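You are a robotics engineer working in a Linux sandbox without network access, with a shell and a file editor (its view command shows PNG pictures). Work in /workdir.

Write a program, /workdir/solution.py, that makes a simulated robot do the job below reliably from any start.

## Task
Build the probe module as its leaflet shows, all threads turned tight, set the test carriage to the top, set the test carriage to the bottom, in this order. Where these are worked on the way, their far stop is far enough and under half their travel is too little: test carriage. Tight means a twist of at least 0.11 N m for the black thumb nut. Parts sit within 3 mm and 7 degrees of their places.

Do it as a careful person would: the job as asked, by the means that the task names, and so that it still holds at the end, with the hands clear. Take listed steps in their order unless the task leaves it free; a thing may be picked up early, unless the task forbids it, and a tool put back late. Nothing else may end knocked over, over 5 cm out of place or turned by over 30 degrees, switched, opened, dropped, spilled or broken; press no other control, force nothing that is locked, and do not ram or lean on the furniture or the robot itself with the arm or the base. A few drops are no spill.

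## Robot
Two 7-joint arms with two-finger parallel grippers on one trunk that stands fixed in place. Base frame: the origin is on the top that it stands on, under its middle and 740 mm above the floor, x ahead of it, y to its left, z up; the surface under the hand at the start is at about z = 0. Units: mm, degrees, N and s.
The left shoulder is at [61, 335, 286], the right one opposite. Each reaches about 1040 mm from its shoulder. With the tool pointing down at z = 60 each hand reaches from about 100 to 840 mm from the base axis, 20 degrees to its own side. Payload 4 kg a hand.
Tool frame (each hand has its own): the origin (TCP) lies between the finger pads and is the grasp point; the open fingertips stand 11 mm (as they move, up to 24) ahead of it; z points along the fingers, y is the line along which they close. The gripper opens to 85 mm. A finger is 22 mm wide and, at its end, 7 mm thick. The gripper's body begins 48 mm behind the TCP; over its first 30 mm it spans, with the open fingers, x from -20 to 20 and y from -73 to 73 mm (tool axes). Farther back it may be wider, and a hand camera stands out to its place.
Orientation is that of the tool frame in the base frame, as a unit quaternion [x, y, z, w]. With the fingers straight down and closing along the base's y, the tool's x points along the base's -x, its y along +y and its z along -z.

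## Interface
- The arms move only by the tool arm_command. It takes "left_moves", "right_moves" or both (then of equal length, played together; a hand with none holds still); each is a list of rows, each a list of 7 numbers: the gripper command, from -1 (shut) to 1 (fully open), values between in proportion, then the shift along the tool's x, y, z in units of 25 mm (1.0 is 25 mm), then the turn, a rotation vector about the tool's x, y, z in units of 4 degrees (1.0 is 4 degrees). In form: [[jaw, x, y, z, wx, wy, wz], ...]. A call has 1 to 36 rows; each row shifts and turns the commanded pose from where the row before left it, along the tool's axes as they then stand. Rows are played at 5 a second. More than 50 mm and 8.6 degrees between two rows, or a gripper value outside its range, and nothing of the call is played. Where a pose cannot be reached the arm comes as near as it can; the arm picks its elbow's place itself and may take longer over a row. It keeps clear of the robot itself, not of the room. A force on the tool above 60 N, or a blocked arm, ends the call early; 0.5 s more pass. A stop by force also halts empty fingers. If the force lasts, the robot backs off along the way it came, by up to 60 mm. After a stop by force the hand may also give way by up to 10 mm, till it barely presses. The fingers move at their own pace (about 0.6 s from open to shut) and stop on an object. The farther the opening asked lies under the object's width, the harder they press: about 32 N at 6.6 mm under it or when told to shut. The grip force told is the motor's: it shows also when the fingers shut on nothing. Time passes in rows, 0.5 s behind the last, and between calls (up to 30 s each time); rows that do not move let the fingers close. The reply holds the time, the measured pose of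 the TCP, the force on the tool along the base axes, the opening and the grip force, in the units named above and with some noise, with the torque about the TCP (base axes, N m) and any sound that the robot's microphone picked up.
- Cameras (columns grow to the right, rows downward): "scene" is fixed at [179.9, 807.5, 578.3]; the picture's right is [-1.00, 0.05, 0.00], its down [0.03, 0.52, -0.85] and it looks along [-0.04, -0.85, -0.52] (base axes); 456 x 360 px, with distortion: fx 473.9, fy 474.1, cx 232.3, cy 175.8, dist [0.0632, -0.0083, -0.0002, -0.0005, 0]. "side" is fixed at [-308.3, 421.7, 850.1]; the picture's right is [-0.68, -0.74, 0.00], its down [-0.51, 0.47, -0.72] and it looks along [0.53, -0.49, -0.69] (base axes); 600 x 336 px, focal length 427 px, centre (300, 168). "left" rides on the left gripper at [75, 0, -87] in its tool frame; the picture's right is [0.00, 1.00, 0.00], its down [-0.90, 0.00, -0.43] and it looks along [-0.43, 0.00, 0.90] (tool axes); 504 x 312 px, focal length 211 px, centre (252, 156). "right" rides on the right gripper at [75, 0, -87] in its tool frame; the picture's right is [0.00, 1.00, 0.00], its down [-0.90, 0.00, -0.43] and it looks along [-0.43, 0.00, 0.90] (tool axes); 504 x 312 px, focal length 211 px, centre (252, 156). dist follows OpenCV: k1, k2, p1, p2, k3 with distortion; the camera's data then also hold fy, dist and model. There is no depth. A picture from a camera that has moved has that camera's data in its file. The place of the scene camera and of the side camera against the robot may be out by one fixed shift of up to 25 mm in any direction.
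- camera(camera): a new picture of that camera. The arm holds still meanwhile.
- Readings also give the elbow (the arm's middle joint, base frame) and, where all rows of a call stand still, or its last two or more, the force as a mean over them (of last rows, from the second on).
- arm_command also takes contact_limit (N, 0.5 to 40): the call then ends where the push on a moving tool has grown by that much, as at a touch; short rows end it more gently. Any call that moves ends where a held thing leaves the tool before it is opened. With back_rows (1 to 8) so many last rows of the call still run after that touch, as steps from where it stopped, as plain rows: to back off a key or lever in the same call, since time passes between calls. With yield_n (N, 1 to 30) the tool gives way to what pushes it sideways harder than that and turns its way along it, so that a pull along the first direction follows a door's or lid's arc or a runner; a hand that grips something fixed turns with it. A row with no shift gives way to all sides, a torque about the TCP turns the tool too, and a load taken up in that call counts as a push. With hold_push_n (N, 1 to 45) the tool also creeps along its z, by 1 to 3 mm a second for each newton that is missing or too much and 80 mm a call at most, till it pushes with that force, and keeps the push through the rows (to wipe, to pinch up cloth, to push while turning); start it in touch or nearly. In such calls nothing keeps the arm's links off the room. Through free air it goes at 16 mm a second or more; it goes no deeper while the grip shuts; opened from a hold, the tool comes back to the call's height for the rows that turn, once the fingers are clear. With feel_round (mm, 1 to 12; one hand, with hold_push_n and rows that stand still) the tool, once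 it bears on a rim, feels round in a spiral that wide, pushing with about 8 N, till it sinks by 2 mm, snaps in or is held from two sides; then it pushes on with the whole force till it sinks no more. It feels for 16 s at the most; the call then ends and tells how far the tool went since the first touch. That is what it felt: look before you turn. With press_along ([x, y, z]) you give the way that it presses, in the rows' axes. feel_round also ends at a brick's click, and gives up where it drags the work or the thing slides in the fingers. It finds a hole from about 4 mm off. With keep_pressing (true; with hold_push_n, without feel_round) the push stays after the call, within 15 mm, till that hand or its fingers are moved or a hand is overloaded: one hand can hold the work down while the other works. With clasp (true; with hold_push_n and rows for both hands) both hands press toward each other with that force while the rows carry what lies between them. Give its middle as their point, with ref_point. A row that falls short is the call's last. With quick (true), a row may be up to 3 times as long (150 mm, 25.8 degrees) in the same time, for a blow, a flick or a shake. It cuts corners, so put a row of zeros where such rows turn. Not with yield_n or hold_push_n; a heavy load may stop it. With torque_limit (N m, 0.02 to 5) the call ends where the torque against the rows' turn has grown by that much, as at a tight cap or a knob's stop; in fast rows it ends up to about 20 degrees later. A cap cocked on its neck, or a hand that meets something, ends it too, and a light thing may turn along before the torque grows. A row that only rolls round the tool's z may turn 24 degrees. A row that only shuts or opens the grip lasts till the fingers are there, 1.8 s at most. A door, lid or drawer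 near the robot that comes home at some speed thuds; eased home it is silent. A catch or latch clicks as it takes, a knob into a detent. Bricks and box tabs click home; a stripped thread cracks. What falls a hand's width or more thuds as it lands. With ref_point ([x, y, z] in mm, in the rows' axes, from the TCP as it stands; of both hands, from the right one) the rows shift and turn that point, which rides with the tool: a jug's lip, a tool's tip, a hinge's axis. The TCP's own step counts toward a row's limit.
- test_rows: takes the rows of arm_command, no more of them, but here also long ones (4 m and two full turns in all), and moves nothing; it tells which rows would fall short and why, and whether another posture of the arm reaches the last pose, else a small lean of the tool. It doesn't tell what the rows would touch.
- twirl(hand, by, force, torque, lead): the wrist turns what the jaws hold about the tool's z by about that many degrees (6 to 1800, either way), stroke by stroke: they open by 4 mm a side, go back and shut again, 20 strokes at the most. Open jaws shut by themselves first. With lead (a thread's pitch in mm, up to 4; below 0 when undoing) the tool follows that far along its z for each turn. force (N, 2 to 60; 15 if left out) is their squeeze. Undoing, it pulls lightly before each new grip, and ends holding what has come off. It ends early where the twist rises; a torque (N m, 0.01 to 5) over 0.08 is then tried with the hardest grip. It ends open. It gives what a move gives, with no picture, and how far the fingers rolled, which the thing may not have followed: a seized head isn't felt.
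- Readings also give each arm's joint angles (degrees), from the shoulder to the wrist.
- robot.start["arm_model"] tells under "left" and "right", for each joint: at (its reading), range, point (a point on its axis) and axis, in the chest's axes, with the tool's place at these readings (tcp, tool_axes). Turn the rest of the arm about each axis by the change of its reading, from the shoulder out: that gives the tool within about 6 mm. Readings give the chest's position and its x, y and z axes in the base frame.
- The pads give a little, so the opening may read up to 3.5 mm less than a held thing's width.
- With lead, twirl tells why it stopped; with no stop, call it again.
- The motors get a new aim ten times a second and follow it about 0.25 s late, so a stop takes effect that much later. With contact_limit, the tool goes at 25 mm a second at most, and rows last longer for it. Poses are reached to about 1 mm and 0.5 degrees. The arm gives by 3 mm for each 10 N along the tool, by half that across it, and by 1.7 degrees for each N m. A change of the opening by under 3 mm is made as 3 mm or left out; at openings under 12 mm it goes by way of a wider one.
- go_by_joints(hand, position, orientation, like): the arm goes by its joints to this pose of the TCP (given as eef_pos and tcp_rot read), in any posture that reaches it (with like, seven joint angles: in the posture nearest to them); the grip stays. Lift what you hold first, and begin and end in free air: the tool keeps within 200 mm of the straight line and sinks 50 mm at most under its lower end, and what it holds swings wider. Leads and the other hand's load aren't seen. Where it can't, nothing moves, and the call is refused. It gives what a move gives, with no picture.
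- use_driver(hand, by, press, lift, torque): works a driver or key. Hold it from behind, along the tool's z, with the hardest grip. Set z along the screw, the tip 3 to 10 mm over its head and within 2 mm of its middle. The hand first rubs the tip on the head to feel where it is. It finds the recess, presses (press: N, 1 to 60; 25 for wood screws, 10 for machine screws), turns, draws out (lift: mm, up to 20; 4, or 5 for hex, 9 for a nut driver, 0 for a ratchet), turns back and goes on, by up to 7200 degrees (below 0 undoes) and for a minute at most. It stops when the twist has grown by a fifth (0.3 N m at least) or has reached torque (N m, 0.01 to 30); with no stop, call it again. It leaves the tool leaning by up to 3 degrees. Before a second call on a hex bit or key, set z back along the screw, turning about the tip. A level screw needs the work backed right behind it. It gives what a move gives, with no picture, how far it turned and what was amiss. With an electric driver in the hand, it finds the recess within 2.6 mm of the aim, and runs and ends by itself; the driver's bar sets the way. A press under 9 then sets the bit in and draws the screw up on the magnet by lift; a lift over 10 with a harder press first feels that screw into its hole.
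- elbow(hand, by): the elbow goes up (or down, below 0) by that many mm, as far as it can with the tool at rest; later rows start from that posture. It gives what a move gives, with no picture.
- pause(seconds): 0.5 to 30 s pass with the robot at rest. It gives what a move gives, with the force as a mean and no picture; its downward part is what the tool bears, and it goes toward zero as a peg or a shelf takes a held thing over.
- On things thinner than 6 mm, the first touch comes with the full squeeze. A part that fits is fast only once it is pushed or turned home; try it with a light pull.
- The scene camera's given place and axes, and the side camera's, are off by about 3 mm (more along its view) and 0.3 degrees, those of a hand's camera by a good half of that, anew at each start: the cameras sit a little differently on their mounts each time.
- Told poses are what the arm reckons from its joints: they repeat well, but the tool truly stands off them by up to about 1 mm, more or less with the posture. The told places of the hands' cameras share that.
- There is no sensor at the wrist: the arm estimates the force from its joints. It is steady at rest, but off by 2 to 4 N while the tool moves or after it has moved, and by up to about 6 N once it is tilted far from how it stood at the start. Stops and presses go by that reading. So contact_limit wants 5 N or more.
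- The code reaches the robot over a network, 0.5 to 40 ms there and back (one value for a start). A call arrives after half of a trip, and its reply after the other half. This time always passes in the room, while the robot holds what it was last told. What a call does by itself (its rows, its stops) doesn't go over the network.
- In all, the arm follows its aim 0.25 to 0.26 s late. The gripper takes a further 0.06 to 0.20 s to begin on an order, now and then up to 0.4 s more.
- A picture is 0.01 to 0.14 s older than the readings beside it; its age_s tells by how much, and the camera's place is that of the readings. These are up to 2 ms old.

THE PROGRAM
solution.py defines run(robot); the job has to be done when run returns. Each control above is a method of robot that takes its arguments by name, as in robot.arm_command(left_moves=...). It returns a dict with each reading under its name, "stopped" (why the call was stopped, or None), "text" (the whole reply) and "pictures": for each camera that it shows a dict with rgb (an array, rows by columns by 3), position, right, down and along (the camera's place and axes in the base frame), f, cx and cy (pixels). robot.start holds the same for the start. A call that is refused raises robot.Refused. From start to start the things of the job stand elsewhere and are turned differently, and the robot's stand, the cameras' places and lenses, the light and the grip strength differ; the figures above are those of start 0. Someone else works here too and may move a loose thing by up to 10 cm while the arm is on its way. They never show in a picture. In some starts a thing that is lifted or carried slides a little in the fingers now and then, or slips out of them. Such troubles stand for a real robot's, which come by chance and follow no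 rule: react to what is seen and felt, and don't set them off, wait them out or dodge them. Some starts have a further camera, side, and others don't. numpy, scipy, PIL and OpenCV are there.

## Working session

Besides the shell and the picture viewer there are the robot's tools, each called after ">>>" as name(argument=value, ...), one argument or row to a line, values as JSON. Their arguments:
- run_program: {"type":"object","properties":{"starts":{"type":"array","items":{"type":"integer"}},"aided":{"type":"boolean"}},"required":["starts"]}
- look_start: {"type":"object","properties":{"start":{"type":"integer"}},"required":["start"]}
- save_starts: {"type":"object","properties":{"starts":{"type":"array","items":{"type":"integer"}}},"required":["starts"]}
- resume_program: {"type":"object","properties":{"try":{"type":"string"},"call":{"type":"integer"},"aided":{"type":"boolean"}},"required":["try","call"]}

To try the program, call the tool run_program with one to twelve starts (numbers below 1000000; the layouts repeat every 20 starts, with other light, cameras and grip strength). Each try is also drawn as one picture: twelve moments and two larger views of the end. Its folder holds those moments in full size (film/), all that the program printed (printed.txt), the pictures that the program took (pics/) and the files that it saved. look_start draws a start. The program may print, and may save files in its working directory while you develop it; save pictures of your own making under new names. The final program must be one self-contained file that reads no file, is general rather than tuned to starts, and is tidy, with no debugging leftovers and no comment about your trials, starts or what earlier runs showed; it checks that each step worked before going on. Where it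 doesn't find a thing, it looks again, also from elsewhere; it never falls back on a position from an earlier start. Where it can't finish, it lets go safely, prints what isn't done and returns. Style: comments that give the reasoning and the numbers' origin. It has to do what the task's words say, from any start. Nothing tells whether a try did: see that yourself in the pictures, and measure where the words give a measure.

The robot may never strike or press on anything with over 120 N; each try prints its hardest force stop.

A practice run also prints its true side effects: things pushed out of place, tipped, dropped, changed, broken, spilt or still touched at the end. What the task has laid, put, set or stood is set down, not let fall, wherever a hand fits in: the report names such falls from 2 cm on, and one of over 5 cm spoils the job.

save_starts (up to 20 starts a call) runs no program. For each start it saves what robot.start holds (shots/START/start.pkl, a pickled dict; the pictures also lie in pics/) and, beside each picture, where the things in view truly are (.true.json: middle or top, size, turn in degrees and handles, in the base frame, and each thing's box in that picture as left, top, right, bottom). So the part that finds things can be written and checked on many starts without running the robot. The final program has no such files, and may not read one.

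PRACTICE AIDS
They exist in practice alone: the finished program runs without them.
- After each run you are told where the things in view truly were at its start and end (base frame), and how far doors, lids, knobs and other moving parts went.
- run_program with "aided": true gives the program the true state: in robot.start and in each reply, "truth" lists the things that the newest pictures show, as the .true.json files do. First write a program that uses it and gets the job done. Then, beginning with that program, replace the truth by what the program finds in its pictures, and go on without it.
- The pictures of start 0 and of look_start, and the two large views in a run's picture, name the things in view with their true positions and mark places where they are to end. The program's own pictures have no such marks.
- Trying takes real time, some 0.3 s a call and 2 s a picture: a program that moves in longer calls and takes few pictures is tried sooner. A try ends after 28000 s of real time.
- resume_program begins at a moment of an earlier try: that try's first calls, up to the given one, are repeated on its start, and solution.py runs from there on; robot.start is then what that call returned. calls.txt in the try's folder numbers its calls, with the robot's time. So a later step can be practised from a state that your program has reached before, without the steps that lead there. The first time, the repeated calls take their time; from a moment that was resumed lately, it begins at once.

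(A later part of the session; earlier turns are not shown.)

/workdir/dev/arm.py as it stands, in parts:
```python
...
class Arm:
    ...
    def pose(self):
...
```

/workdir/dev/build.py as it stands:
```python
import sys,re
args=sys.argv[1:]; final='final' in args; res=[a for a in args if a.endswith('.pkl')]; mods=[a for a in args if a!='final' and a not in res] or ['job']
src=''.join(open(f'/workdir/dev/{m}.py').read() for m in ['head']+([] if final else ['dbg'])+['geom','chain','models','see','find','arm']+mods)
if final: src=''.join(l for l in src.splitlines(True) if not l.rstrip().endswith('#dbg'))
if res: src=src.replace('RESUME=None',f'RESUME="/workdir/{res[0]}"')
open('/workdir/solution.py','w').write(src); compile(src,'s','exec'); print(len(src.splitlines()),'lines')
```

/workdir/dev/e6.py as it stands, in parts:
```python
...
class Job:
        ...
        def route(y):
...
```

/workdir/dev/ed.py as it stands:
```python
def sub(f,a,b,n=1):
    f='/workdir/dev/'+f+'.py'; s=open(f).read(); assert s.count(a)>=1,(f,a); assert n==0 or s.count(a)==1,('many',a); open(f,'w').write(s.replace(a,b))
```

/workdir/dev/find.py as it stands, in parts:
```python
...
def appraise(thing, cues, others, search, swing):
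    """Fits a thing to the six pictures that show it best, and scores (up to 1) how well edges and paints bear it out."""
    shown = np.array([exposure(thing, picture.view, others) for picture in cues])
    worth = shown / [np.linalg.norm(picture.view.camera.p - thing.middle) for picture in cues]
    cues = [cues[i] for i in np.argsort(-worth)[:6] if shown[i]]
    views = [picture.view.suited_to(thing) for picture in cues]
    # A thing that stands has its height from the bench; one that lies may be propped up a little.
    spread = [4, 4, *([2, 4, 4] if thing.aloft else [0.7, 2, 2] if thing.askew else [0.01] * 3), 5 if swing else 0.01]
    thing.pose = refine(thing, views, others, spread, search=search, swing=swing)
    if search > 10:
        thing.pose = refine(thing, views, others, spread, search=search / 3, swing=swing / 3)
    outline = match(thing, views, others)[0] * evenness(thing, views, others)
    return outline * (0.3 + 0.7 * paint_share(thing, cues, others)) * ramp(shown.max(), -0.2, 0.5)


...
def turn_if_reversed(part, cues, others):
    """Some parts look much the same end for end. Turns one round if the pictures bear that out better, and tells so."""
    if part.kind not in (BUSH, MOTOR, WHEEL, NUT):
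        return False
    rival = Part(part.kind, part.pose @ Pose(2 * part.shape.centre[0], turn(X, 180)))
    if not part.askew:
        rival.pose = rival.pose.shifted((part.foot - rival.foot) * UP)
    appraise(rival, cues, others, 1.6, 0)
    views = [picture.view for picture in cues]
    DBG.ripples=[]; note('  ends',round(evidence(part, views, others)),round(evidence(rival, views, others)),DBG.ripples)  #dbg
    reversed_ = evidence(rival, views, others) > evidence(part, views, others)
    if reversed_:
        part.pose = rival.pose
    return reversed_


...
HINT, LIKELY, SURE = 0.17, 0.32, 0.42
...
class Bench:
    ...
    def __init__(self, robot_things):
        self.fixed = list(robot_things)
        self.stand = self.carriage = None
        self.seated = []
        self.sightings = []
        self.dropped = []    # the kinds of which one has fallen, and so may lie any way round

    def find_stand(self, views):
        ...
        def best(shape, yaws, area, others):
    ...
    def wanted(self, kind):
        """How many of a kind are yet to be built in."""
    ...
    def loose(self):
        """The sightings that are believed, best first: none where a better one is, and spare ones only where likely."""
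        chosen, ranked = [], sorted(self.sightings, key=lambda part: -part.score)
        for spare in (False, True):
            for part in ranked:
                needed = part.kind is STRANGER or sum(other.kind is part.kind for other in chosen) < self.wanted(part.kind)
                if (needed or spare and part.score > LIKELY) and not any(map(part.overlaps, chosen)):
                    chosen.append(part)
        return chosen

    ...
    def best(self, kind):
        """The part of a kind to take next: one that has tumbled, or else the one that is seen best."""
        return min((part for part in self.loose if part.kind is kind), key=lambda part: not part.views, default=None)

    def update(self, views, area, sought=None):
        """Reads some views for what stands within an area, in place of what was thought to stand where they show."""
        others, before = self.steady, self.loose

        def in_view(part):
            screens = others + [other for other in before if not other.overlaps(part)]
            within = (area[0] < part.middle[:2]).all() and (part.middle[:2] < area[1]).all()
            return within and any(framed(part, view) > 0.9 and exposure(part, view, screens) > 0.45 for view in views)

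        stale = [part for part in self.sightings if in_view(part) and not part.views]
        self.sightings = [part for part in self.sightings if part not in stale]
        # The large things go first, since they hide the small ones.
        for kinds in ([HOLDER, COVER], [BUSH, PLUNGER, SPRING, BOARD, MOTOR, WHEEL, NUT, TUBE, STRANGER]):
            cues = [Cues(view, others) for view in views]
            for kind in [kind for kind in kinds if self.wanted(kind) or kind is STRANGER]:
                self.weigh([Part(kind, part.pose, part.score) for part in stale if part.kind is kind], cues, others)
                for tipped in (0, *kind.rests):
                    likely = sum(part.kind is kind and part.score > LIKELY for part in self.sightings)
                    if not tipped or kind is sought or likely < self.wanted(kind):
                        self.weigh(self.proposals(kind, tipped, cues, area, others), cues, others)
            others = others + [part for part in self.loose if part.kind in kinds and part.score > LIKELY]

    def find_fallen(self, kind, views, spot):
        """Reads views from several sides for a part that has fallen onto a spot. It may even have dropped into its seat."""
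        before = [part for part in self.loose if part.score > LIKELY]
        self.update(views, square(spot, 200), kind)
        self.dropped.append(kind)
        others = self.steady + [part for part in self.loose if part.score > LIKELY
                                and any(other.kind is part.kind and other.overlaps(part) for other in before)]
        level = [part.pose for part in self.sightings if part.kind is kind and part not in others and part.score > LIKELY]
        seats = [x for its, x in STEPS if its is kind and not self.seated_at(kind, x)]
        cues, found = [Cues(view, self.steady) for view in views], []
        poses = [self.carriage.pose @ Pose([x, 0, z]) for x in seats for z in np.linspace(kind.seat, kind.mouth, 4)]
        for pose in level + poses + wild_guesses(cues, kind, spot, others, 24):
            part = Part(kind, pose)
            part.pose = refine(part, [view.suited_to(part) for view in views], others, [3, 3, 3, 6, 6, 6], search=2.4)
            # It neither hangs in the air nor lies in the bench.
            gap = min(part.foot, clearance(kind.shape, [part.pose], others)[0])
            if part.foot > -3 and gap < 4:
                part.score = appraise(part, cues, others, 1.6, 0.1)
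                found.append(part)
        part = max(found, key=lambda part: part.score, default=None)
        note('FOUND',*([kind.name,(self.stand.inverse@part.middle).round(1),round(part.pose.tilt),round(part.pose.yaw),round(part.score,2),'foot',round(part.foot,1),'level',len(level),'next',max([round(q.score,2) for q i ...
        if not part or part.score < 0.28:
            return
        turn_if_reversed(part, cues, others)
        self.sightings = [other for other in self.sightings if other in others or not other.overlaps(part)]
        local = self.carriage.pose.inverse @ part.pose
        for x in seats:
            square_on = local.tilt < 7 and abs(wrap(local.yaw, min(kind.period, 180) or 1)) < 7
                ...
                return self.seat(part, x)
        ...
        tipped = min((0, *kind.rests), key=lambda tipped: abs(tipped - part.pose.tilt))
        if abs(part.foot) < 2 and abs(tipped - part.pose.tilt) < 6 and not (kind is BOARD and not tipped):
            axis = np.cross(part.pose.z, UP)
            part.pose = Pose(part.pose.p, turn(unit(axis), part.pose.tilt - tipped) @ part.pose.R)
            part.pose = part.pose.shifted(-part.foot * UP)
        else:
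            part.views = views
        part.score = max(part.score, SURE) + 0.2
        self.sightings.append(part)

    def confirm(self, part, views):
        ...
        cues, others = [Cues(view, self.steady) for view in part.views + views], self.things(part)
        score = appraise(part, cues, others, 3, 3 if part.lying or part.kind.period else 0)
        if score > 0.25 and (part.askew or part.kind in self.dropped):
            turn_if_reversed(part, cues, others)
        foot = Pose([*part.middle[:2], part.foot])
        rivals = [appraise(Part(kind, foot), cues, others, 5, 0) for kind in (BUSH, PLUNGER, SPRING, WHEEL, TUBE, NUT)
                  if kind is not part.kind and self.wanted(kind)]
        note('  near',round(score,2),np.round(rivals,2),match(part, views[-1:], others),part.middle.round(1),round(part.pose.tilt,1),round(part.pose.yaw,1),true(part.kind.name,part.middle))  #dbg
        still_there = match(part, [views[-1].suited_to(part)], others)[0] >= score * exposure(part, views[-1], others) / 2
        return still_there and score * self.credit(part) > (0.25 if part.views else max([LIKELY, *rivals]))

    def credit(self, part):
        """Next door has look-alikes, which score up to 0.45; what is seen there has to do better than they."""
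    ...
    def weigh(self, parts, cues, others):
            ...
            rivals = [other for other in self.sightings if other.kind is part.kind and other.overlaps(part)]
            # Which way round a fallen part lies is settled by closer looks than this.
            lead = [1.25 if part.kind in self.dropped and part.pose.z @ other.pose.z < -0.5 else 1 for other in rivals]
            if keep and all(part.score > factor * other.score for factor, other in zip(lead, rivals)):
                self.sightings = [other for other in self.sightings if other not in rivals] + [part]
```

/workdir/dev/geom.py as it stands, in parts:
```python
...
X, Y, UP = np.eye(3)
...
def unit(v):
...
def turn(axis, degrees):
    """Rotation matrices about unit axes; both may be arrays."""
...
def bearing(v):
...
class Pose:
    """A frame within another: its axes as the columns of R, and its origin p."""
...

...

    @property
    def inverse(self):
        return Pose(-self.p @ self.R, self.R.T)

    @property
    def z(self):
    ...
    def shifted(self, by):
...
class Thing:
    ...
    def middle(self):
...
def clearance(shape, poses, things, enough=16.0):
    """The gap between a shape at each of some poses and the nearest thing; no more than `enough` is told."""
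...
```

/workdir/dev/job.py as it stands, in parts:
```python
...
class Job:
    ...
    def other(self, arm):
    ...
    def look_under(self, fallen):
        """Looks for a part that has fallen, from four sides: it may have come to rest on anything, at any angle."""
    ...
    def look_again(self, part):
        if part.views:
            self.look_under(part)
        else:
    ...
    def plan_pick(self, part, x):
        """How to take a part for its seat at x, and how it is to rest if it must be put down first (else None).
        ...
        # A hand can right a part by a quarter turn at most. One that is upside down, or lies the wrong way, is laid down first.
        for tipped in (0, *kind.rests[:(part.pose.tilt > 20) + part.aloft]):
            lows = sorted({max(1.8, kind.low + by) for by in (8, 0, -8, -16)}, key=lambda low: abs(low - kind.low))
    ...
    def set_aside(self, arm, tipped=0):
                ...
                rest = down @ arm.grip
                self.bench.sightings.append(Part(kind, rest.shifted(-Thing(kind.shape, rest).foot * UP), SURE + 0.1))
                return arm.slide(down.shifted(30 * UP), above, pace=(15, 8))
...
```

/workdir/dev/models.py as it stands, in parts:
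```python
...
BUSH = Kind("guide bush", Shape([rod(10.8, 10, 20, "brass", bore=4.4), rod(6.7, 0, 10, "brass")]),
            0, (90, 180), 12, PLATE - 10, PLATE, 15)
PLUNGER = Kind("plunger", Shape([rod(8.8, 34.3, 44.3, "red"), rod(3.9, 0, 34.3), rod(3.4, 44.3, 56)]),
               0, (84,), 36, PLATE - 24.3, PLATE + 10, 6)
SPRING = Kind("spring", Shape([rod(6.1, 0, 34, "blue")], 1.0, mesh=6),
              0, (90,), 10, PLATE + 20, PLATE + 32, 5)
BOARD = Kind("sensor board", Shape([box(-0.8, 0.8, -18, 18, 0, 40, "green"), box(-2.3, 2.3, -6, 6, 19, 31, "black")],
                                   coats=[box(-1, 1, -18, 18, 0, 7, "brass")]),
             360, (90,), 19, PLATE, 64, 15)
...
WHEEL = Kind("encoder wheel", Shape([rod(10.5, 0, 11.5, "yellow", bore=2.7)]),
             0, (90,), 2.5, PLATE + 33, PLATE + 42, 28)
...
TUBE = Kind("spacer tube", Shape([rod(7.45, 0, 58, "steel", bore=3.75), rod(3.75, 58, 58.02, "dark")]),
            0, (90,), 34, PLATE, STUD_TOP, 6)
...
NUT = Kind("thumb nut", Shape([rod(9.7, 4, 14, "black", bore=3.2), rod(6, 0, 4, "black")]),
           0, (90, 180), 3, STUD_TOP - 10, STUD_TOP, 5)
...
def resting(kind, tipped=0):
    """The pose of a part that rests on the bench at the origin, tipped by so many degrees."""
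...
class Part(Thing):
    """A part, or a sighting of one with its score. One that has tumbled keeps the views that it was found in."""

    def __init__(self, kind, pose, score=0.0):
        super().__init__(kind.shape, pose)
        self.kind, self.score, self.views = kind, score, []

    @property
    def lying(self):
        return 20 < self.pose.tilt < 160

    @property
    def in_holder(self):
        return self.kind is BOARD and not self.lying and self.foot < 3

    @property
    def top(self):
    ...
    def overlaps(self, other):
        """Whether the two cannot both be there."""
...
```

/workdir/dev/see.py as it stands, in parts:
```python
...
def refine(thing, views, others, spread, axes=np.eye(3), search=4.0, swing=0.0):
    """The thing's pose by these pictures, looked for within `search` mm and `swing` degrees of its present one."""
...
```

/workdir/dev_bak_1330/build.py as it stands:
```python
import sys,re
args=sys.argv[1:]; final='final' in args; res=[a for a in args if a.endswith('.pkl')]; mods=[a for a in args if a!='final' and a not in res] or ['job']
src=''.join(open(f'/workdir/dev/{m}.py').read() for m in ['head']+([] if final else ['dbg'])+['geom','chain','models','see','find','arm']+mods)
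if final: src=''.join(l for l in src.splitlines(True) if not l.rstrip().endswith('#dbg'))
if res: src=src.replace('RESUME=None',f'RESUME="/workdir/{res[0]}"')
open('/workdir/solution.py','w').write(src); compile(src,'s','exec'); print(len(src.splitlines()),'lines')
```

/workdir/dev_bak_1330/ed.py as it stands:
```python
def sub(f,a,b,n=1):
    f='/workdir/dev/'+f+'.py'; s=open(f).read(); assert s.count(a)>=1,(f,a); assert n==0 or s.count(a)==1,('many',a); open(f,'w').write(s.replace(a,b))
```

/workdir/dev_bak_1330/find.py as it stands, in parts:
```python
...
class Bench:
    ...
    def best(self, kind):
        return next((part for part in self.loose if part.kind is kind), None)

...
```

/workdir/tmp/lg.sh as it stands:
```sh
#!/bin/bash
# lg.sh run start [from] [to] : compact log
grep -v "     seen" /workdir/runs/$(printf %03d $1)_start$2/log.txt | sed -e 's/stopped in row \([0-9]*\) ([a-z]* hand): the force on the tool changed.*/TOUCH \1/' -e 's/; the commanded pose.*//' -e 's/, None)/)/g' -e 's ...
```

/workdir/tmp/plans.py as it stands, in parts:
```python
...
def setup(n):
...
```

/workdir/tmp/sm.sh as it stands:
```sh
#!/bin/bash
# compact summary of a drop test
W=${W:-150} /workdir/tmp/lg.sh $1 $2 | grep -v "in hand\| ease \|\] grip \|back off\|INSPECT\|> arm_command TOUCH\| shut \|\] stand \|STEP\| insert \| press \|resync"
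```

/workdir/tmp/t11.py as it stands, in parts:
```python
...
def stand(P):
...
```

```bash
cd /workdir && W=175 tmp/sm.sh 38 31
```

```text
0#0] CASE {'steps': [3, 4, 6, 5, 0, 2], 'drops': ['travel', 'travel', 'travel', 'travel', 'lift', 'lift']}
19#10] PLACE sensor board yaw 0 cost 1.0 [63. 33. -0. 84. 0. 63. 117.]
20#12] > arm_command heard: thud
22#12] INJECT sensor board travel [54. 156. 164.]
48#29] FOUND sensor board [55.5 257.8 0.9] 91 92 0.59 foot -1.6 level 1 next 0.06 [350.5 312.8 0.9] [([350, 312, 2], 90, 3.0)]
48#29] PLAN sensor board [350.5 312.8 2.3] 90 92 0.79 right yaw 92 lean 0 open 50 cost 13.0 tipped 90 [70. 69. 31. 20. -29. 94. -148.] [([350, 312, 2], 90, 3.0)]
84#33] PLAN sensor board [350.9 312.3 1.9] 91 93 0.73 none [([350, 312, 2], 90, 3.0)]
91#36] PLAN sensor board [351.7 312.5 2.2] 90 93 0.67 none [([350, 312, 2], 90, 3.0)]
91#36] CLEAR motor [387. 304. 21.]
99#41] near 0.09 [0.05 0. 0. 0.04 0. 0.05] [0.11] [385.4 301.1 21. ] 0.0 1.6 [([355, 356, 13], 0, -91.0)]
108#48] PLAN sensor board [351.3 311.4 1.9] 91 94 0.6 right yaw -86 lean 14 open 50 cost 17.7 tipped 90 [60. 51. -0. 59. -10. 60. 38.] [([350, 312, 2], 90, 3.0)]
121#51] PLAN sensor board [350.8 312.4 1.9] 91 93 0.55 right yaw -87 lean 14 open 50 cost 13.5 tipped 90 [60. 50. -0. 60. -10. 59. 37.] [([350, 312, 2], 90, 3.0)]
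125#53] near 0.54 [0.05 0.01 0.1 0.06 0.04 0.08] [0.65] [350.8 312.5 1.6] 91.3 93.0 [([350, 312, 2], 90, 3.0)]
136#62] ASIDE [175. 130. 25.] -90 15 [73. 28. -0. 113. -10. 25. 26.]
140#65] ASIDE [175. 130. 25.] -90 15 [73. 28. -0. 113. -10. 25. 26.]
145#67] down [-0.2 -0.2 0.4] [0.1 -1.2 0.7]
150#71] PLAN sensor board [175. 135. 2.3] 90 90 0.52 right yaw -90 lean 0 open 50 cost 9.4 tipped 90 [76. 32. -0. 94. 0. 54. 14.] [([174, 134, 92], 89, 4.0)]
154#74] PLAN sensor board [175.1 134.4 1.9] 90 95 0.62 right yaw -85 lean 1 open 50 cost 9.0 tipped 90 [77. 33. -0. 94. 2. 54. 17.] [([174, 134, 2], 90, 4.0)]
157#76] near 0.76 [0.04 0. 0.1 0.07 0.02 0.08] [0.79] [175. 134.3 1.4] 91.2 94.6 [([174, 134, 2], 90, 4.0)]
168#84] ASIDE [175. 135. 23.] -90 0 [76. 35. -0. 96. 0. 49. 14.]
170#87] ASIDE [175. 135. 23.] -90 0 [76. 35. -0. 96. 0. 49. 14.]
175#89] down [0.1 -0.3 0.7] [0.9 0.4 1.4]
180#93] PLAN sensor board [175. 135. 2.3] 90 90 0.52 right yaw -90 lean 0 open 50 cost 8.5 tipped 90 [76. 32. -0. 94. 0. 54. 14.] [([174, 134, 92], 89, 0.0)]
182#96] PLAN sensor board [175.6 134.6 1.8] 91 90 0.6 right yaw -90 lean 1 open 50 cost 8.7 tipped 90 [76. 33. -0. 93. 0. 55. 14.] [([175, 134, 2], 90, 0.0)]
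185#98] near 0.74 [0.05 -0. 0.11 0.08 0.03 0.08] [0.78] [175.5 134.5 1.6] 90.9 89.9 [([175, 134, 2], 90, 0.0)]
196#107] ASIDE [175. 136. 23.] -90 0 [76. 35. -0. 96. 0. 49. 14.]
198#110] ASIDE [175. 136. 23.] -90 0 [76. 35. -0. 96. 0. 49. 14.]
204#112] down [-0.3 0.1 0.5] [0.6 0.4 1. ]
208#116] PLAN sensor board [175. 135. 2.3] 90 90 0.52 right yaw -90 lean 0 open 50 cost 8.5 tipped 90 [76. 32. -0. 94. 0. 54. 14.] [([174, 134, 92], 89, 0.0)]
211#119] PLAN sensor board [175.7 134.1 1.7] 92 90 0.59 right yaw -90 lean 2 open 50 cost 9.0 tipped 90 [77. 34. -0. 91. 1. 56. 13.] [([174, 134, 2], 90, 0.0)]
214#121] near 0.74 [0.06 0. 0.1 0.08 0.02 0.1 ] [0.79] [175.4 134. 1.3] 91.6 90.1 [([174, 134, 2], 90, 0.0)]
224#129] ASIDE [175. 135. 23.] -90 0 [76. 35. -0. 96. 0. 49. 14.]
226#132] ASIDE [175. 135. 23.] -90 0 [76. 35. -0. 96. 0. 49. 14.]
231#134] down [-0.2 0.1 0.7] [-0.5 -0.3 1.4]
236#138] PLAN sensor board [175. 135. 2.3] 90 90 0.52 right yaw -90 lean 0 open 50 cost 8.5 tipped 90 [76. 32. -0. 94. 0. 54. 14.] [([174, 134, 91], 88, 0.0)]
238#141] PLAN sensor board [175.7 135.1 2.1] 90 90 0.64 right yaw -90 lean 1 open 50 cost 8.8 tipped 90 [76. 32. -0. 94. 1. 53. 13.] [([174, 135, 2], 90, 0.0)]
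241#143] near 0.76 [0.05 0. 0.1 0.08 0.02 0.13] [0.8] [175.5 135. 2.7] 90.8 90.1 [([174, 135, 2], 90, 0.0)]
252#151] ASIDE [175. 134. 23.] -90 0 [76. 35. -0. 96. 0. 49. 14.]
254#154] ASIDE [175. 134. 23.] -90 0 [76. 35. -0. 96. 0. 49. 14.]
259#156] down [0. 0.1 0.5] [-0.5 -0.8 1.5]
263#160] PLAN sensor board [175. 135. 2.3] 90 90 0.52 right yaw -90 lean 0 open 50 cost 8.5 tipped 90 [76. 32. -0. 94. 0. 54. 14.] [([175, 133, 92], 89, -1.0)]
266#163] PLAN sensor board [175.9 133.7 2.3] 89 89 0.62 right yaw -91 lean 1 open 50 cost 8.6 tipped 90 [76. 32. -0. 95. -0. 52. 14.] [([175, 134, 2], 90, -1.0)]
269#165] near 0.76 [0.06 0. 0.1 0.08 0.02 0.08] [0.82] [175.7 133.7 2.4] 90.4 89.2 [([175, 134, 2], 90, -1.0)]
276#171] FAILED sensor board practice: too many calls
281#172] ASIDE [175. 135. 23.] -90 0 [76. 35. -0. 96. 0. 49. 14.]
283#175] ASIDE [175. 135. 23.] -90 0 [76. 35. -0. 96. 0. 49. 14.]
288#177] down [-0.1 -0.1 0.3] [0.2 -1.5 0.5]
306#189] PLACE motor yaw 0 cost 2.4 [62. 18. 0. 113. 19. 44. 105.]
308#191] > arm_command heard: thud
311#191] INJECT motor travel [70. -267. 142.]
346#210] FOUND motor [63. -158.8 13.5] 91 -38 0.61 foot -0.2 level 1 next 0.14 [358. -103.8 13.5] [([357, -103, 14], 90, -160.0)]
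346#210] ends 564 558 []
346#210] PLAN motor [358. -103.8 13.7] 90 -38 0.81 right yaw 142 lean 25 open 41 cost 18.3 tipped 0 [13. 34. 0. 100. -22. 64. -38.] [([357, -103, 14], 90, -160.0)]
392#215] PLAN motor [358.1 -103.7 13.2] 91 -40 0.75 right yaw -130 lean 2 open 56 cost 15.0 tipped 90 [36. 20. 0. 116. -2. 42. 16.] [([357, -103, 14], 90, -160.0)]
399#218] PLAN motor [358.8 -103.9 13.2] 90 -38 0.69 right yaw 142 lean 25 open 41 cost 10.4 tipped 0 [13. 34. 0. 100. -22. 64. -37.] [([357, -103, 14], 90, -160.0)]
405#221] PLAN motor [358.3 -103.9 13.3] 90 -40 0.63 right yaw 140 lean 25 open 41 cost 8.4 tipped 0 [13. 33. 0. 102. -23. 62. -39.] [([357, -103, 14], 90, -160.0)]
407#223] ends 219 192 []
407#223] near 0.56 [0.04 0. 0.06 0.06 0.02 0.09] [0.59] [359.7 -105.1 15.1] 89.7 -38.4 [([357, -103, 14], 90, -160.0)]
415#230] ASIDE [187. -152. 32.] -30 65 [41. 62. 53. 122. -46. 102. -153.]
415#230] REFUSED go_by_joints it found no way there; nothing moved
415#230] TROUBLE go_by_joints was refused: it found no way there; nothing moved
416#231] ASIDE [175. -131. 32.] 90 65 [55. 61. -35. 96. 26. 101. 162.]
429#235] ASIDE [175. -91. 32.] 90 65 [58. 64. -34. 87. 25. 106. 164.]
434#237] down [0.3 -0.1 3.9] [-0.3 -1.1 2.4]
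438#241] PLAN motor [175. -105. 21.] 0 -90 0.52 left yaw 0 lean 0 open 41 cost 7.0 tipped None [75. 28. 0. 99. -0. 53. 105.] [([174, -145, 107], 1, 89.0)]
450#247] PLAN motor [175.5 -106.1 21. ] 0 -91 0.67 left yaw -1 lean 0 open 41 cost 0.3 tipped None [75. 28. 0. 99. -0. 53. 106.] [([175, -106, 21], 0, 90.0)]
452#249] ends 228 116 []
452#249] near 0.58 [0.1 0.02 0.04 0.08 0.04 0.09] [0.63] [175.5 -106. 21. ] 0.0 -90.8 [([175, -106, 21], 0, 90.0)]
460#257] DONE motor [([174, -106, 143], 0, 89.0)]
460#257] ASIDE [175. -145. 37.] 0 0 [76. 35. -0. 93. 0. 52. 104.]
463#260] ASIDE [175. -145. 37.] 0 0 [76. 35. -0. 93. 0. 52. 104.]
468#262] down [0.1 -0.4 0.2] [0. 1.1 2. ]
483#273] PLACE spacer tube yaw 2 cost 1.4 [49. 23. 0. 97. -0. 60. 129.]
485#275] > arm_command heard: thud
488#275] INJECT spacer tube travel [81. -86. 172.]
508#290] FOUND spacer tube [68.6 -80. 28.5] 1 0 0.59 foot -0.7 level 1 next 0.37 [363.6 -25. 28.5] [([363, -25, 29], 0, 118.0)]
508#290] PLAN spacer tube [364. -25. 29.] 0 0 0.79 left yaw 33 lean 15 open 29 cost 5.1 tipped None [63. 29. 0. 95. 17. 59. 74.] [([363, -25, 29], 0, 118.0)]
543#294] PLAN spacer tube [362.5 -25.5 29. ] 0 0 0.73 left yaw 31 lean 15 open 29 cost 3.6 tipped None [64. 29. 0. 96. 18. 58. 76.] [([363, -25, 29], 0, 118.0)]
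546#296] near 0.51 [0. 0.02 0.03 0. 0. ] [0.53] [363. -25.3 29. ] 0.0 0.0 [([363, -25, 29], 0, 118.0)]
555#304] DONE spacer tube [([337, -41, 147], 0, 118.0)]
555#304] ASIDE [331. -147. 60.] 30 15 [69. 42. 0. 77. 16. 64. 74.]
557#307] ASIDE [331. -147. 60.] 30 15 [69. 42. 0. 77. 16. 64. 74.]
563#309] down [-0.2 0.3 0.3] [0.7 -1. 1. ]
587#323] PLACE encoder wheel yaw 12 cost 1.1 [52. 23. 0. 104. -0. 53. 140.]
591#325] INJECT encoder wheel travel [-25. -92. 151.]
618#341] FOUND encoder wheel [-29.4 -76.5 9.4] 90 -29 0.73 foot -1.0 level 2 next 0.73 [265.6 -21.5 9.4] [([265, -21, 11], 90, 64.0)]
618#341] ends 0 1 [(0.01, 36, 244), (0.145, 38, 226)]
618#341] PLAN encoder wheel [265.6 -21.5 10.3] 90 151 0.93 right yaw 151 lean 35 open 35 cost 12.0 tipped 90 [23. 38. 0. 101. -29. 67. -34.] [([265, -21, 11], 90, 64.0)]
642#346] PLAN encoder wheel [265.9 -22.2 10. ] 89 152 0.86 right yaw 152 lean 36 open 35 cost 9.8 tipped 90 [23. 40. 0. 99. -29. 69. -33.] [([265, -21, 11], 90, 64.0)]
646#348] ends 0 -1 [(0.01, 39, 235), (0.009, 31, 170)]
646#348] near 0.79 [0.24 0.02 0.05 0.08 0.22] [0.76] [265. -21.9 9.5] 88.6 154.4 [([265, -21, 11], 90, 64.0)]
655#355] ASIDE [255. -137. 28.] -90 35 [62. 35. 0. 111. 17. 67. 17.]
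659#358] ASIDE [255. -137. 28.] -90 35 [62. 35. 0. 111. 17. 67. 17.]
665#360] down [-0.1 0.3 -0. ] [-0.1 -0.8 2.3]
670#364] PLAN encoder wheel [255. -145. 10.3] 90 -90 0.52 left yaw 90 lean 25 open 35 cost 26.5 tipped 0 [74. 67. -0. 29. 7. 108. 17.] [([255, -144, 101], 91, 175.0)]
687#370] PLAN encoder wheel [253.9 -143.8 9.7] 92 -89 0.66 left yaw 91 lean 2 open 35 cost 3.5 tipped 90 [68. 38. 0. 83. 1. 61. 20.] [([254, -143, 10], 90, 180.0)]
692#373] PLAN encoder wheel [254.2 -144. 9.7] 92 -93 0.61 left yaw 87 lean 27 open 35 cost 20.7 tipped 0 [75. 69. -0. 26. 9. 111. 20.] [([254, -143, 10], 90, 180.0)]
698#376] PLAN encoder wheel [254.2 -143. 9.1] 93 -87 0.65 left yaw 93 lean 3 open 35 cost 4.1 tipped 90 [69. 39. 0. 81. 1. 63. 18.] [([254, -143, 10], 90, 180.0)]
704#379] PLAN encoder wheel [254.2 -144.1 9.2] 92 -91 0.6 left yaw 89 lean 2 open 35 cost 2.2 tipped 90 [68. 38. 0. 83. 1. 61. 22.] [([254, -143, 10], 90, 180.0)]
706#381] ends 1 0 [(0.108, 65, 169)]
706#381] near 0.76 [0.34 0.03 0.09 0.03 0.14] [0.78] [254.5 -144. 9.2] 91.4 -91.7 [([254, -143, 10], 90, 180.0)]
715#388] ASIDE [255. -147. 27.] 90 0 [68. 39. -0. 88. 0. 53. 22.]
717#391] ASIDE [255. -147. 27.] 90 0 [68. 39. -0. 88. 0. 53. 22.]
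723#393] down [-0.4 0.2 -1.7] [0.2 0.3 0.9]
728#397] PLAN encoder wheel [255. -145. 10.3] 90 -90 0.52 left yaw 90 lean 25 open 35 cost 18.9 tipped 0 [74. 67. -0. 29. 7. 108. 17.] [([255, -145, 102], 89, -176.0)]
732#400] PLAN encoder wheel [254.2 -146.6 9.7] 93 -89 0.68 left yaw 91 lean 3 open 35 cost 4.1 tipped 90 [68. 39. 0. 82. 1. 62. 20.] [([254, -146, 10], 90, 180.0)]
738#403] PLAN encoder wheel [254.4 -146.9 9.8] 91 -91 0.63 left yaw 89 lean 26 open 35 cost 21.6 tipped 0 [74. 70. -0. 22. 8. 113. 18.] [([254, -146, 10], 90, 180.0)]
744#406] PLAN encoder wheel [254.2 -146.1 9.2] 93 -91 0.67 left yaw 89 lean 3 open 35 cost 4.5 tipped 90 [69. 39. 0. 81. 1. 63. 22.] [([254, -146, 10], 90, 180.0)]
750#409] PLAN encoder wheel [254.1 -146.8 9.3] 91 -90 0.61 left yaw 90 lean 26 open 35 cost 21.4 tipped 0 [74. 70. -0. 22. 8. 112. 18.] [([254, -146, 10], 90, 180.0)]
755#412] PLAN encoder wheel [254.2 -145.4 8.6] 93 -89 0.66 left yaw 91 lean 3 open 35 cost 5.3 tipped 90 [69. 39. 0. 81. 1. 63. 20.] [([254, -146, 10], 90, 180.0)]
761#415] PLAN encoder wheel [254.1 -146.5 8.7] 92 -93 0.61 left yaw 87 lean 27 open 35 cost 21.7 tipped 0 [75. 71. -0. 22. 9. 113. 19.] [([254, -146, 10], 90, 180.0)]
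766#418] PLAN encoder wheel [254.6 -144.5 8.1] 94 -90 0.67 left yaw 90 lean 4 open 35 cost 5.3 tipped 90 [69. 39. 0. 80. 1. 64. 20.] [([254, -146, 10], 90, 180.0)]
772#421] PLAN encoder wheel [254.1 -146.4 8.2] 93 -92 0.62 left yaw 88 lean 3 open 35 cost 3.1 tipped 90 [69. 38. 0. 82. 1. 62. 22.] [([254, -146, 10], 90, 180.0)]
775#423] ends 0 0 []
775#423] near 0.74 [0.33 0.02 0.1 0.03 0.15] [0.8] [254.3 -146.3 8.3] 91.7 -90.6 [([254, -146, 10], 90, 180.0)]
783#430] ASIDE [255. -147. 29.] 90 0 [68. 38. -0. 88. 0. 54. 22.]
786#433] ASIDE [255. -147. 29.] 90 0 [68. 38. -0. 88. 0. 54. 22.]
791#435] down [0. -0.2 -2.3] [-1. -0.7 1.9]
796#439] TROUBLE the encoder wheel could not be taken
797#440] PLAN encoder wheel [255. -145. 10.3] 90 -90 0.52 left yaw 90 lean 25 open 35 cost 18.9 tipped 0 [74. 67. -0. 29. 7. 108. 17.] [([255, -147, 103], 88, -175.0)]
802#443] PLAN encoder wheel [252.3 -147.1 9.7] 92 -91 0.66 left yaw 89 lean 2 open 35 cost 4.1 tipped 90 [69. 38. 0. 83. 1. 61. 21.] [([253, -147, 11], 90, -180.0)]
807#446] PLAN encoder wheel [252.9 -147.9 9.7] 91 -90 0.61 left yaw 90 lean 26 open 35 cost 21.5 tipped 0 [74. 70. -0. 22. 8. 113. 18.] [([253, -147, 11], 90, -180.0)]
813#449] PLAN encoder wheel [252.3 -146.1 9.2] 93 -89 0.66 left yaw 91 lean 3 open 35 cost 4.5 tipped 90 [69. 39. 0. 82. 1. 62. 20.] [([253, -147, 11], 90, -180.0)]
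819#452] PLAN encoder wheel [252.3 -147.3 9.3] 91 -91 0.61 left yaw 89 lean 26 open 35 cost 21.1 tipped 0 [74. 70. -0. 23. 8. 112. 18.] [([253, -147, 11], 90, -180.0)]
824#455] PLAN encoder wheel [252.5 -145.8 8.7] 93 -89 0.68 left yaw 91 lean 3 open 35 cost 4.4 tipped 90 [69. 38. 0. 82. 1. 61. 20.] [([253, -147, 11], 90, -180.0)]
830#458] PLAN encoder wheel [252.4 -147.4 8.8] 92 -90 0.63 left yaw 90 lean 2 open 35 cost 2.0 tipped 90 [68. 38. 0. 84. 1. 60. 21.] [([253, -147, 11], 90, -180.0)]
833#460] ends 0 0 []
833#460] near 0.76 [0.32 0.01 0.11 0.03 0.14] [0.81] [252.3 -147.3 8.5] 91.2 -90.2 [([253, -147, 11], 90, -180.0)]
841#467] ASIDE [255. -147. 26.] 90 0 [68. 39. -0. 88. 0. 53. 22.]
844#470] ASIDE [255. -147. 26.] 90 0 [68. 39. -0. 88. 0. 53. 22.]
849#472] down [-0.2 -0.1 -2.1] [-0.9 -0.6 1.2]
854#476] PLAN encoder wheel [255. -145. 10.3] 90 -90 0.52 left yaw 90 lean 25 open 35 cost 18.9 tipped 0 [74. 67. -0. 29. 7. 108. 17.] [([255, -147, 104], 89, -174.0)]
859#479] PLAN encoder wheel [254.1 -147.7 9.8] 92 -90 0.67 left yaw 90 lean 2 open 35 cost 4.1 tipped 90 [68. 38. 0. 83. 1. 61. 21.] [([254, -147, 11], 90, -180.0)]
864#482] PLAN encoder wheel [253.3 -148.1 9.8] 91 -91 0.61 left yaw 89 lean 26 open 35 cost 20.6 tipped 0 [74. 70. -0. 23. 8. 112. 18.] [([254, -147, 11], 90, -180.0)]
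869#484] FAILED encoder wheel practice: too many calls
870#485] PLAN guide bush [283.2 -70. 10. ] 0 0 0.8 left yaw 164 lean 0 open 36 cost 6.7 tipped None [61. 29. 0. 97. -0. 53. -45.] [([283, -69, 10], 0, -114.0)]
878#489] PLAN guide bush [283.5 -69.7 10. ] 0 0 0.83 left yaw 162 lean 0 open 36 cost 4.0 tipped None [61. 29. 0. 97. -0. 53. -43.] [([283, -69, 10], 0, -114.0)]
881#491] near 0.84 [0.08 0.1 0.47 0.05 0.23] [0.85] [283.5 -69.7 10. ] 0.0 0.0 [([283, -69, 10], 0, -114.0)]
889#497] > arm_command heard: thud
891#497] INJECT guide bush lift [-12. -125. 132.]
919#513] FOUND guide bush [-11.3 -125.4 9.3] 1 0 0.8 foot -0.8 level 1 next 0.52 [283.7 -70.4 9.3] [([283, -70, 10], 0, -133.0)]
919#513] ends 287 171 []
919#513] PLAN guide bush [283.9 -70.3 10. ] 0 0 1.0 left yaw -108 lean 0 open 36 cost 5.3 tipped None [61. 29. 0. 97. -0. 54. -133.] [([283, -70, 10], 0, -133.0)]
934#517] PLAN guide bush [283.9 -70.1 10. ] 0 0 0.92 left yaw -105 lean 0 open 36 cost 4.8 tipped None [61. 29. 0. 97. -0. 53. -136.] [([283, -70, 10], 0, -133.0)]
938#519] ends 137 122 []
938#519] near 0.82 [0.06 0.12 0.62 0.06 0.21] [0.81] [284.1 -70. 10. ] 0.0 0.1 [([283, -70, 10], 0, -133.0)]
946#527] DONE guide bush [([283, -70, 133], 0, -133.0)]
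946#527] ASIDE [255. -65. 36.] -101 0 [64. 30. 0. 103. -0. 47. -142.]
948#530] ASIDE [255. -65. 36.] -101 0 [64. 30. 0. 103. -0. 47. -142.]
954#532] down [0.1 0.3 -0.1] [0.7 0.2 1.2]
```

```bash
cd /workdir && cat > /tmp/e.py <<'E'
from ed import sub
sub('models','''    """A part, or a sighting of one with its score. One that has tumbled keeps the views that it was found in."""

    def __init__(self, kind, pose, score=0.0):
        super().__init__(kind.shape, pose)
        self.kind, self.score, self.views = kind, score, []
''','''    """A part, or a sighting of one with its score.

    A traced one was put there by hand or found after a fall, so it is not mistaken for a look-alike later.
    One that has come to rest at an odd angle or height keeps the views that it was found in.
    """

    def __init__(self, kind, pose, score=0.0, traced=False):
        super().__init__(kind.shape, pose)
        self.kind, self.score, self.traced, self.views = kind, score, traced, []

    @property
    def leeway(self):
        # A lying plunger may rest on its head alone or on its rod too.
        return [2, 4, 4] if self.views or self.aloft else [0.7, 2, 2] if self.kind is PLUNGER and self.lying else super().leeway
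''')
sub('geom','''    @property
    def askew(self):
        return 2 < self.pose.tilt < 178
''','''    @property
    def leeway(self):
        """How far its height and its two tilts may be off; next to nothing while it rests on the bench."""
        return [0.01] * 3
''')
sub('find','''    # A thing that stands has its height from the bench; one that lies may be propped up a little.
    spread = [4, 4, *([2, 4, 4] if thing.aloft else [0.7, 2, 2] if thing.askew else [0.01] * 3), 5 if swing else 0.01]
''','''    spread = [4, 4, *thing.leeway, 5 if swing else 0.01]
''')
sub('find','''    if not part.askew:
        rival.pose = rival.pose.shifted((part.foot - rival.foot) * UP)
''','''    rival.views = part.views
    if not part.lying:
        rival.pose = rival.pose.shifted((part.foot - rival.foot) * UP)
''')
sub('find','''        self.dropped = []    # the kinds of which one has fallen, and so may lie any way round
''','')
sub('find','''        self.dropped.append(kind)
''','')
sub('find','''            # Which way round a fallen part lies is settled by closer looks than this.
            lead = [1.25 if part.kind in self.dropped and part.pose.z @ other.pose.z < -0.5 else 1 for other in rivals]
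            if keep and all(part.score > factor * other.score for factor, other in zip(lead, rivals)):''','''            if keep and all(part.score > other.score and not other.traced for other in rivals):''')
sub('find','''        if score > 0.25 and (part.askew or part.kind in self.dropped):
            turn_if_reversed(part, cues, others)
        foot = Pose([*part.middle[:2], part.foot])
        rivals = [appraise(Part(kind, foot), cues, others, 5, 0) for kind in (BUSH, PLUNGER, SPRING, WHEEL, TUBE, NUT)
                  if kind is not part.kind and self.wanted(kind)]
''','''        if score > 0.25 and (part.traced or part.pose.tilt > 20):
            turn_if_reversed(part, cues, others)
        foot = Pose([*part.middle[:2], part.foot])
        rivals = [appraise(Part(kind, foot), cues, others, 5, 0) for kind in (BUSH, PLUNGER, SPRING, WHEEL, TUBE, NUT)
                  if kind is not part.kind and self.wanted(kind) and not part.traced]
''')
sub('find','score = appraise(part, cues, others, 3, 3 if part.lying or part.kind.period else 0)','score = appraise(part, cues, others, 5 if part.traced else 3, 3 if part.lying or part.kind.period else 0)')
sub('find','''return still_there and score * self.credit(part) > (0.25 if part.views else max([LIKELY, *rivals]))''','''return still_there and (score > 0.25 if part.traced else score * self.credit(part) > max([LIKELY, *rivals]))''')
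sub('find','chosen, ranked = [], sorted(self.sightings, key=lambda part: -part.score)','chosen, ranked = [], sorted(self.sightings, key=lambda part: -part.score - part.traced)')
sub('find','''        """The part of a kind to take next: one that has tumbled, or else the one that is seen best."""
        return min((part for part in self.loose if part.kind is kind), key=lambda part: not part.views, default=None)''','''        return next((part for part in self.loose if part.kind is kind), None)''')
sub('find','if in_view(part) and not part.views]','if in_view(part) and not part.traced]')
sub('find','''            part = Part(kind, pose)
            part.pose = refine(''','''            part = Part(kind, pose, traced=True)
            part.views = views
            part.pose = refine(''')
sub('find','''            # It neither hangs in the air nor lies in the bench.
            gap = min(part.foot, clearance(kind.shape, [part.pose], others)[0])
            if part.foot > -3 and gap < 4:''','''            # It neither hangs in the air nor lies in the bench, and is not one of the parts that were there before.
            gap = min(part.foot, clearance(kind.shape, [part.pose], others)[0])
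            if part.foot > -3 and gap < 4 and not any(part.overlaps(other) for other in known if other.shape.radius < 40):''')
sub('find','''        others = self.steady + [part for part in self.loose if part.score > LIKELY
                                and any(other.kind is part.kind and other.overlaps(part) for other in before)]
''','''        known = [part for part in self.sightings if part.score > LIKELY
                 and any(other.kind is part.kind and other.overlaps(part) for other in before)]
        others = self.steady + known
''')
sub('find','''        if abs(part.foot) < 2 and abs(tipped - part.pose.tilt) < 6 and not (kind is BOARD and not tipped):
            axis = np.cross(part.pose.z, UP)
            part.pose = Pose(part.pose.p, turn(unit(axis), part.pose.tilt - tipped) @ part.pose.R)
            part.pose = part.pose.shifted(-part.foot * UP)
        else:
            part.views = views
        part.score = max(part.score, SURE) + 0.2
''','''        rest = Pose(R=turn(UP, bearing(part.pose.z) if part.lying else part.pose.yaw)) @ resting(kind, tipped)
        rest = rest.shifted((part.middle - rest @ part.shape.middle) * [1, 1, 0])
        if cdist(rest @ part.shape.skin, part.pose @ part.shape.skin).min(1).max() < 4 and not part.in_holder:
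            part.pose, part.views = rest, []
        part.score = max(part.score, SURE)
''')
sub('job','''        if part.views:
            self.look_under(part)''','''        if part.traced:
            self.look_under(part)''')
sub('job','''.foot * UP), SURE + 0.1))''','''.foot * UP), SURE, traced=True))''')
sub('job','''kind.rests[:(part.pose.tilt > 20) + part.aloft]''','''kind.rests[:(part.pose.tilt > 20) + (part.pose.tilt > 120)]''')
E
cd dev && PYTHONPATH=. python /tmp/e.py && cd .. && python dev/build.py && grep -n "askew" dev/*.py; cat > tmp/t96.py <<'E'
# righting plans for lying parts on the open bench
import sys
ARGS=sys.argv[1:]; sys.argv=sys.argv[:1]
from plans import *
for name in ARGS:
  K=getattr(S,name.rstrip('U')); x=[x for k,x in S.STEPS if k is K][0]
  for at in [(-120,-120),(-80,-200),(-120,140)]:
    out=[]
    for yaw in range(0,360,45):
        F,job,b=setup(11); b.sightings=[p for p in b.sightings if p.kind is S.HOLDER]
        p=S.Part(K,b.stand@S.Pose([*at,0],S.turn(S.UP,float(yaw)))@S.resting(K,180 if name[-1]=='U' else K.rests[0]),.5,True); b.sightings.append(p)
        t=time.process_time(); plan,tipped=job.plan_pick(p,x)
        out.append(f"{yaw}:{plan.arm.name[0]}{tipped}/{180-plan.route[-1].tilt:.0f}/{plan.cost:.0f}({time.process_time()-t:.0f}s)" if plan else f'{yaw}:--')
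    print(name,at,*out,flush=True)
E
cd tmp; export OMP_NUM_THREADS=1 OPENBLAS_NUM_THREADS=1; (timeout 500 python t96.py WHEEL BOARD NUT WHEELU NUTU SPRING > o1.txt 2>&1 & timeout 500 python t96.py BUSH MOTOR TUBE BUSHU PLUNGER > o2.txt 2>&1; wait; cat o1.txt o2.txt)
```

```text
2426 lines
WHEEL (-120, -120) 0:r0/25/17(0s) 45:l90/0/8(1s) 90:r0/25/16(0s) 135:l90/0/8(1s) 180:l90/0/9(1s) 225:l0/25/17(0s) 270:l0/25/16(0s) 315:l0/25/17(0s)
WHEEL (-80, -200) 0:r0/25/17(0s) 45:r0/25/16(0s) 90:r0/25/16(0s) 135:l0/25/18(0s) 180:l0/25/17(0s) 225:l90/0/8(1s) 270:l0/25/18(0s) 315:l0/25/17(0s)
WHEEL (-120, 140) 0:l0/25/18(0s) 45:r0/25/22(0s) 90:r90/0/9(1s) 135:r90/0/8(1s) 180:r0/25/18(0s) 225:r90/0/8(1s) 270:r0/25/17(0s) 315:r90/0/8(0s)
BOARD (-120, -120) 0:l90/0/16(4s) 45:l90/0/15(1s) 90:l90/0/16(2s) 135:l90/0/15(1s) 180:l90/0/16(1s) 225:l90/0/15(1s) 270:l90/0/16(1s) 315:rNone/60/34(0s)
BOARD (-80, -200) 0:l90/0/15(3s) 45:l90/0/15(2s) 90:l90/0/16(2s) 135:l90/0/15(1s) 180:l90/0/15(2s) 225:l90/0/15(1s) 270:l90/0/16(1s) 315:l90/0/15(2s)
BOARD (-120, 140) 0:lNone/60/36(1s) 45:r90/0/15(2s) 90:r90/0/16(1s) 135:r90/0/15(1s) 180:r90/0/15(2s) 225:r90/0/15(1s) 270:r90/0/16(3s) 315:r90/0/15(1s)
NUT (-120, -120) 0:r0/25/16(1s) 45:l90/0/8(1s) 90:r0/25/15(0s) 135:l90/0/8(1s) 180:l90/0/9(1s) 225:l0/25/16(0s) 270:l0/25/16(0s) 315:l0/25/16(0s)
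NUT (-80, -200) 0:r0/25/16(1s) 45:r0/25/15(1s) 90:r0/25/15(1s) 135:l0/25/17(1s) 180:l0/25/16(0s) 225:l90/0/8(1s) 270:l0/25/17(0s) 315:l0/25/16(0s)
NUT (-120, 140) 0:l0/25/17(1s) 45:r0/25/21(0s) 90:r90/0/9(1s) 135:r90/0/8(1s) 180:r0/25/17(0s) 225:r90/0/8(1s) 270:r0/25/16(1s) 315:r90/0/8(0s)
WHEELU (-120, -120) 0:-- 45:-- 90:-- 135:-- 180:-- 225:-- 270:-- 315:--
WHEELU (-80, -200) 0:-- 45:-- 90:-- 135:-- 180:-- 225:-- 270:-- 315:--
WHEELU (-120, 140) 0:-- 45:-- 90:-- 135:-- 180:-- 225:-- 270:-- 315:--
NUTU (-120, -120) 0:l180/0/10(2s) 45:l180/0/10(3s) 90:l180/0/10(2s) 135:l180/0/10(2s) 180:l180/0/10(2s) 225:l180/0/10(2s) 270:l180/0/10(2s) 315:l180/0/10(2s)
NUTU (-80, -200) 0:l180/0/10(2s) 45:l180/0/10(2s) 90:l180/0/10(2s) 135:l180/0/10(2s) 180:l180/0/10(2s) 225:l180/0/10(2s) 270:l180/0/10(2s) 315:l180/0/10(2s)
NUTU (-120, 140) 0:r180/0/10(2s) 45:r180/0/10(2s) 90:r180/0/10(2s) 135:r180/0/10(2s) 180:r180/0/10(2s) 225:r180/0/10(2s) 270:r180/0/10(2s) 315:r180/0/10(2s)
SPRING (-120, -120) 0:r0/25/15(1s) 45:l90/0/8(1s) 90:r0/25/14(0s) 135:l90/0/8(1s) 180:l90/0/9(1s) 225:l0/25/15(0s) 270:l0/25/15(0s) 315:rNone/60/28(0s)
SPRING (-80, -200) 0:r0/25/16(1s) 45:r0/25/15(1s) 90:r0/25/15(1s) 135:l0/25/16(0s) 180:l0/25/16(0s) 225:l90/0/8(1s) 270:l0/25/16(0s) 315:l0/25/16(0s)
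SPRING (-120, 140) 0:lNone/60/23(0s) 45:r0/25/20(0s) 90:r90/0/9(1s) 135:r90/0/8(1s) 180:r0/25/17(1s) 225:r90/0/8(1s) 270:r0/25/15(1s) 315:l0/25/20(0s)
BUSH (-120, -120) 0:r0/25/17(1s) 45:l90/0/8(1s) 90:r0/25/16(1s) 135:l90/0/8(1s) 180:l90/0/10(1s) 225:l0/25/17(1s) 270:l0/25/17(1s) 315:l0/25/18(1s)
BUSH (-80, -200) 0:r0/25/17(2s) 45:r0/25/17(1s) 90:r0/25/17(1s) 135:l0/25/18(1s) 180:l0/25/18(1s) 225:l90/0/8(1s) 270:l0/25/18(1s) 315:l0/25/18(1s)
BUSH (-120, 140) 0:l0/30/18(2s) 45:l0/45/22(1s) 90:r90/0/9(1s) 135:r90/0/8(1s) 180:r0/25/18(1s) 225:r90/0/8(1s) 270:r0/25/17(1s) 315:r90/0/8(1s)
MOTOR (-120, -120) 0:r0/25/15(1s) 45:l90/0/8(1s) 90:r0/25/14(0s) 135:l90/0/8(1s) 180:l90/0/8(1s) 225:l0/25/15(0s) 270:l0/25/15(0s) 315:rNone/60/28(0s)
MOTOR (-80, -200) 0:r0/25/15(1s) 45:r0/25/15(1s) 90:r0/25/14(1s) 135:l0/25/16(0s) 180:l0/25/15(0s) 225:l90/0/8(1s) 270:l0/25/16(0s) 315:l0/25/16(0s)
MOTOR (-120, 140) 0:lNone/60/24(0s) 45:r0/25/19(0s) 90:r90/0/9(1s) 135:r90/0/8(1s) 180:r0/25/16(1s) 225:r90/0/8(1s) 270:r0/25/15(1s) 315:l0/25/19(1s)
TUBE (-120, -120) 0:r0/25/15(1s) 45:l90/0/8(1s) 90:r0/25/14(0s) 135:l90/0/8(1s) 180:l90/0/9(1s) 225:l0/25/15(0s) 270:l0/25/15(0s) 315:rNone/60/27(0s)
TUBE (-80, -200) 0:r0/25/15(1s) 45:r0/25/14(1s) 90:r0/25/14(1s) 135:l0/25/17(1s) 180:l0/25/15(1s) 225:l90/0/8(1s) 270:l0/25/17(0s) 315:l0/25/16(1s)
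TUBE (-120, 140) 0:lNone/60/21(0s) 45:lNone/60/25(0s) 90:r90/0/9(1s) 135:r90/0/9(1s) 180:r0/25/16(1s) 225:r90/0/8(1s) 270:r0/25/15(1s) 315:l0/25/27(0s)
BUSHU (-120, -120) 0:l180/0/10(2s) 45:l180/0/10(2s) 90:l180/0/10(2s) 135:l180/0/10(2s) 180:l180/0/10(2s) 225:l180/0/10(2s) 270:l180/0/10(3s) 315:l180/0/10(2s)
BUSHU (-80, -200) 0:l180/0/10(2s) 45:l180/0/10(2s) 90:l180/0/10(2s) 135:l180/0/10(2s) 180:l180/0/10(2s) 225:l180/0/10(2s) 270:l180/0/10(2s) 315:l180/0/10(2s)
BUSHU (-120, 140) 0:r180/0/10(2s) 45:r180/0/10(2s) 90:r180/0/10(2s) 135:r180/0/10(2s) 180:r180/0/10(2s) 225:r180/0/10(2s) 270:r180/0/10(2s) 315:r180/0/10(2s)
PLUNGER (-120, -120) 0:r0/19/15(1s) 45:r0/19/24(0s) 90:r0/19/14(1s) 135:l84/0/8(1s) 180:l84/0/10(1s) 225:l0/19/15(0s) 270:l0/19/15(0s) 315:l0/19/16(1s)
PLUNGER (-80, -200) 0:r0/19/15(1s) 45:r0/19/15(1s) 90:r0/19/14(1s) 135:l0/19/14(0s) 180:l0/19/14(1s) 225:l84/0/8(1s) 270:l0/19/15(0s) 315:l0/19/16(0s)
PLUNGER (-120, 140) 0:r0/19/17(2s) 45:r0/19/16(1s) 90:r84/0/10(1s) 135:r84/15/11(1s) 180:r0/19/16(1s) 225:r0/19/16(1s) 270:r0/19/15(1s) 315:l0/19/18(1s)
```

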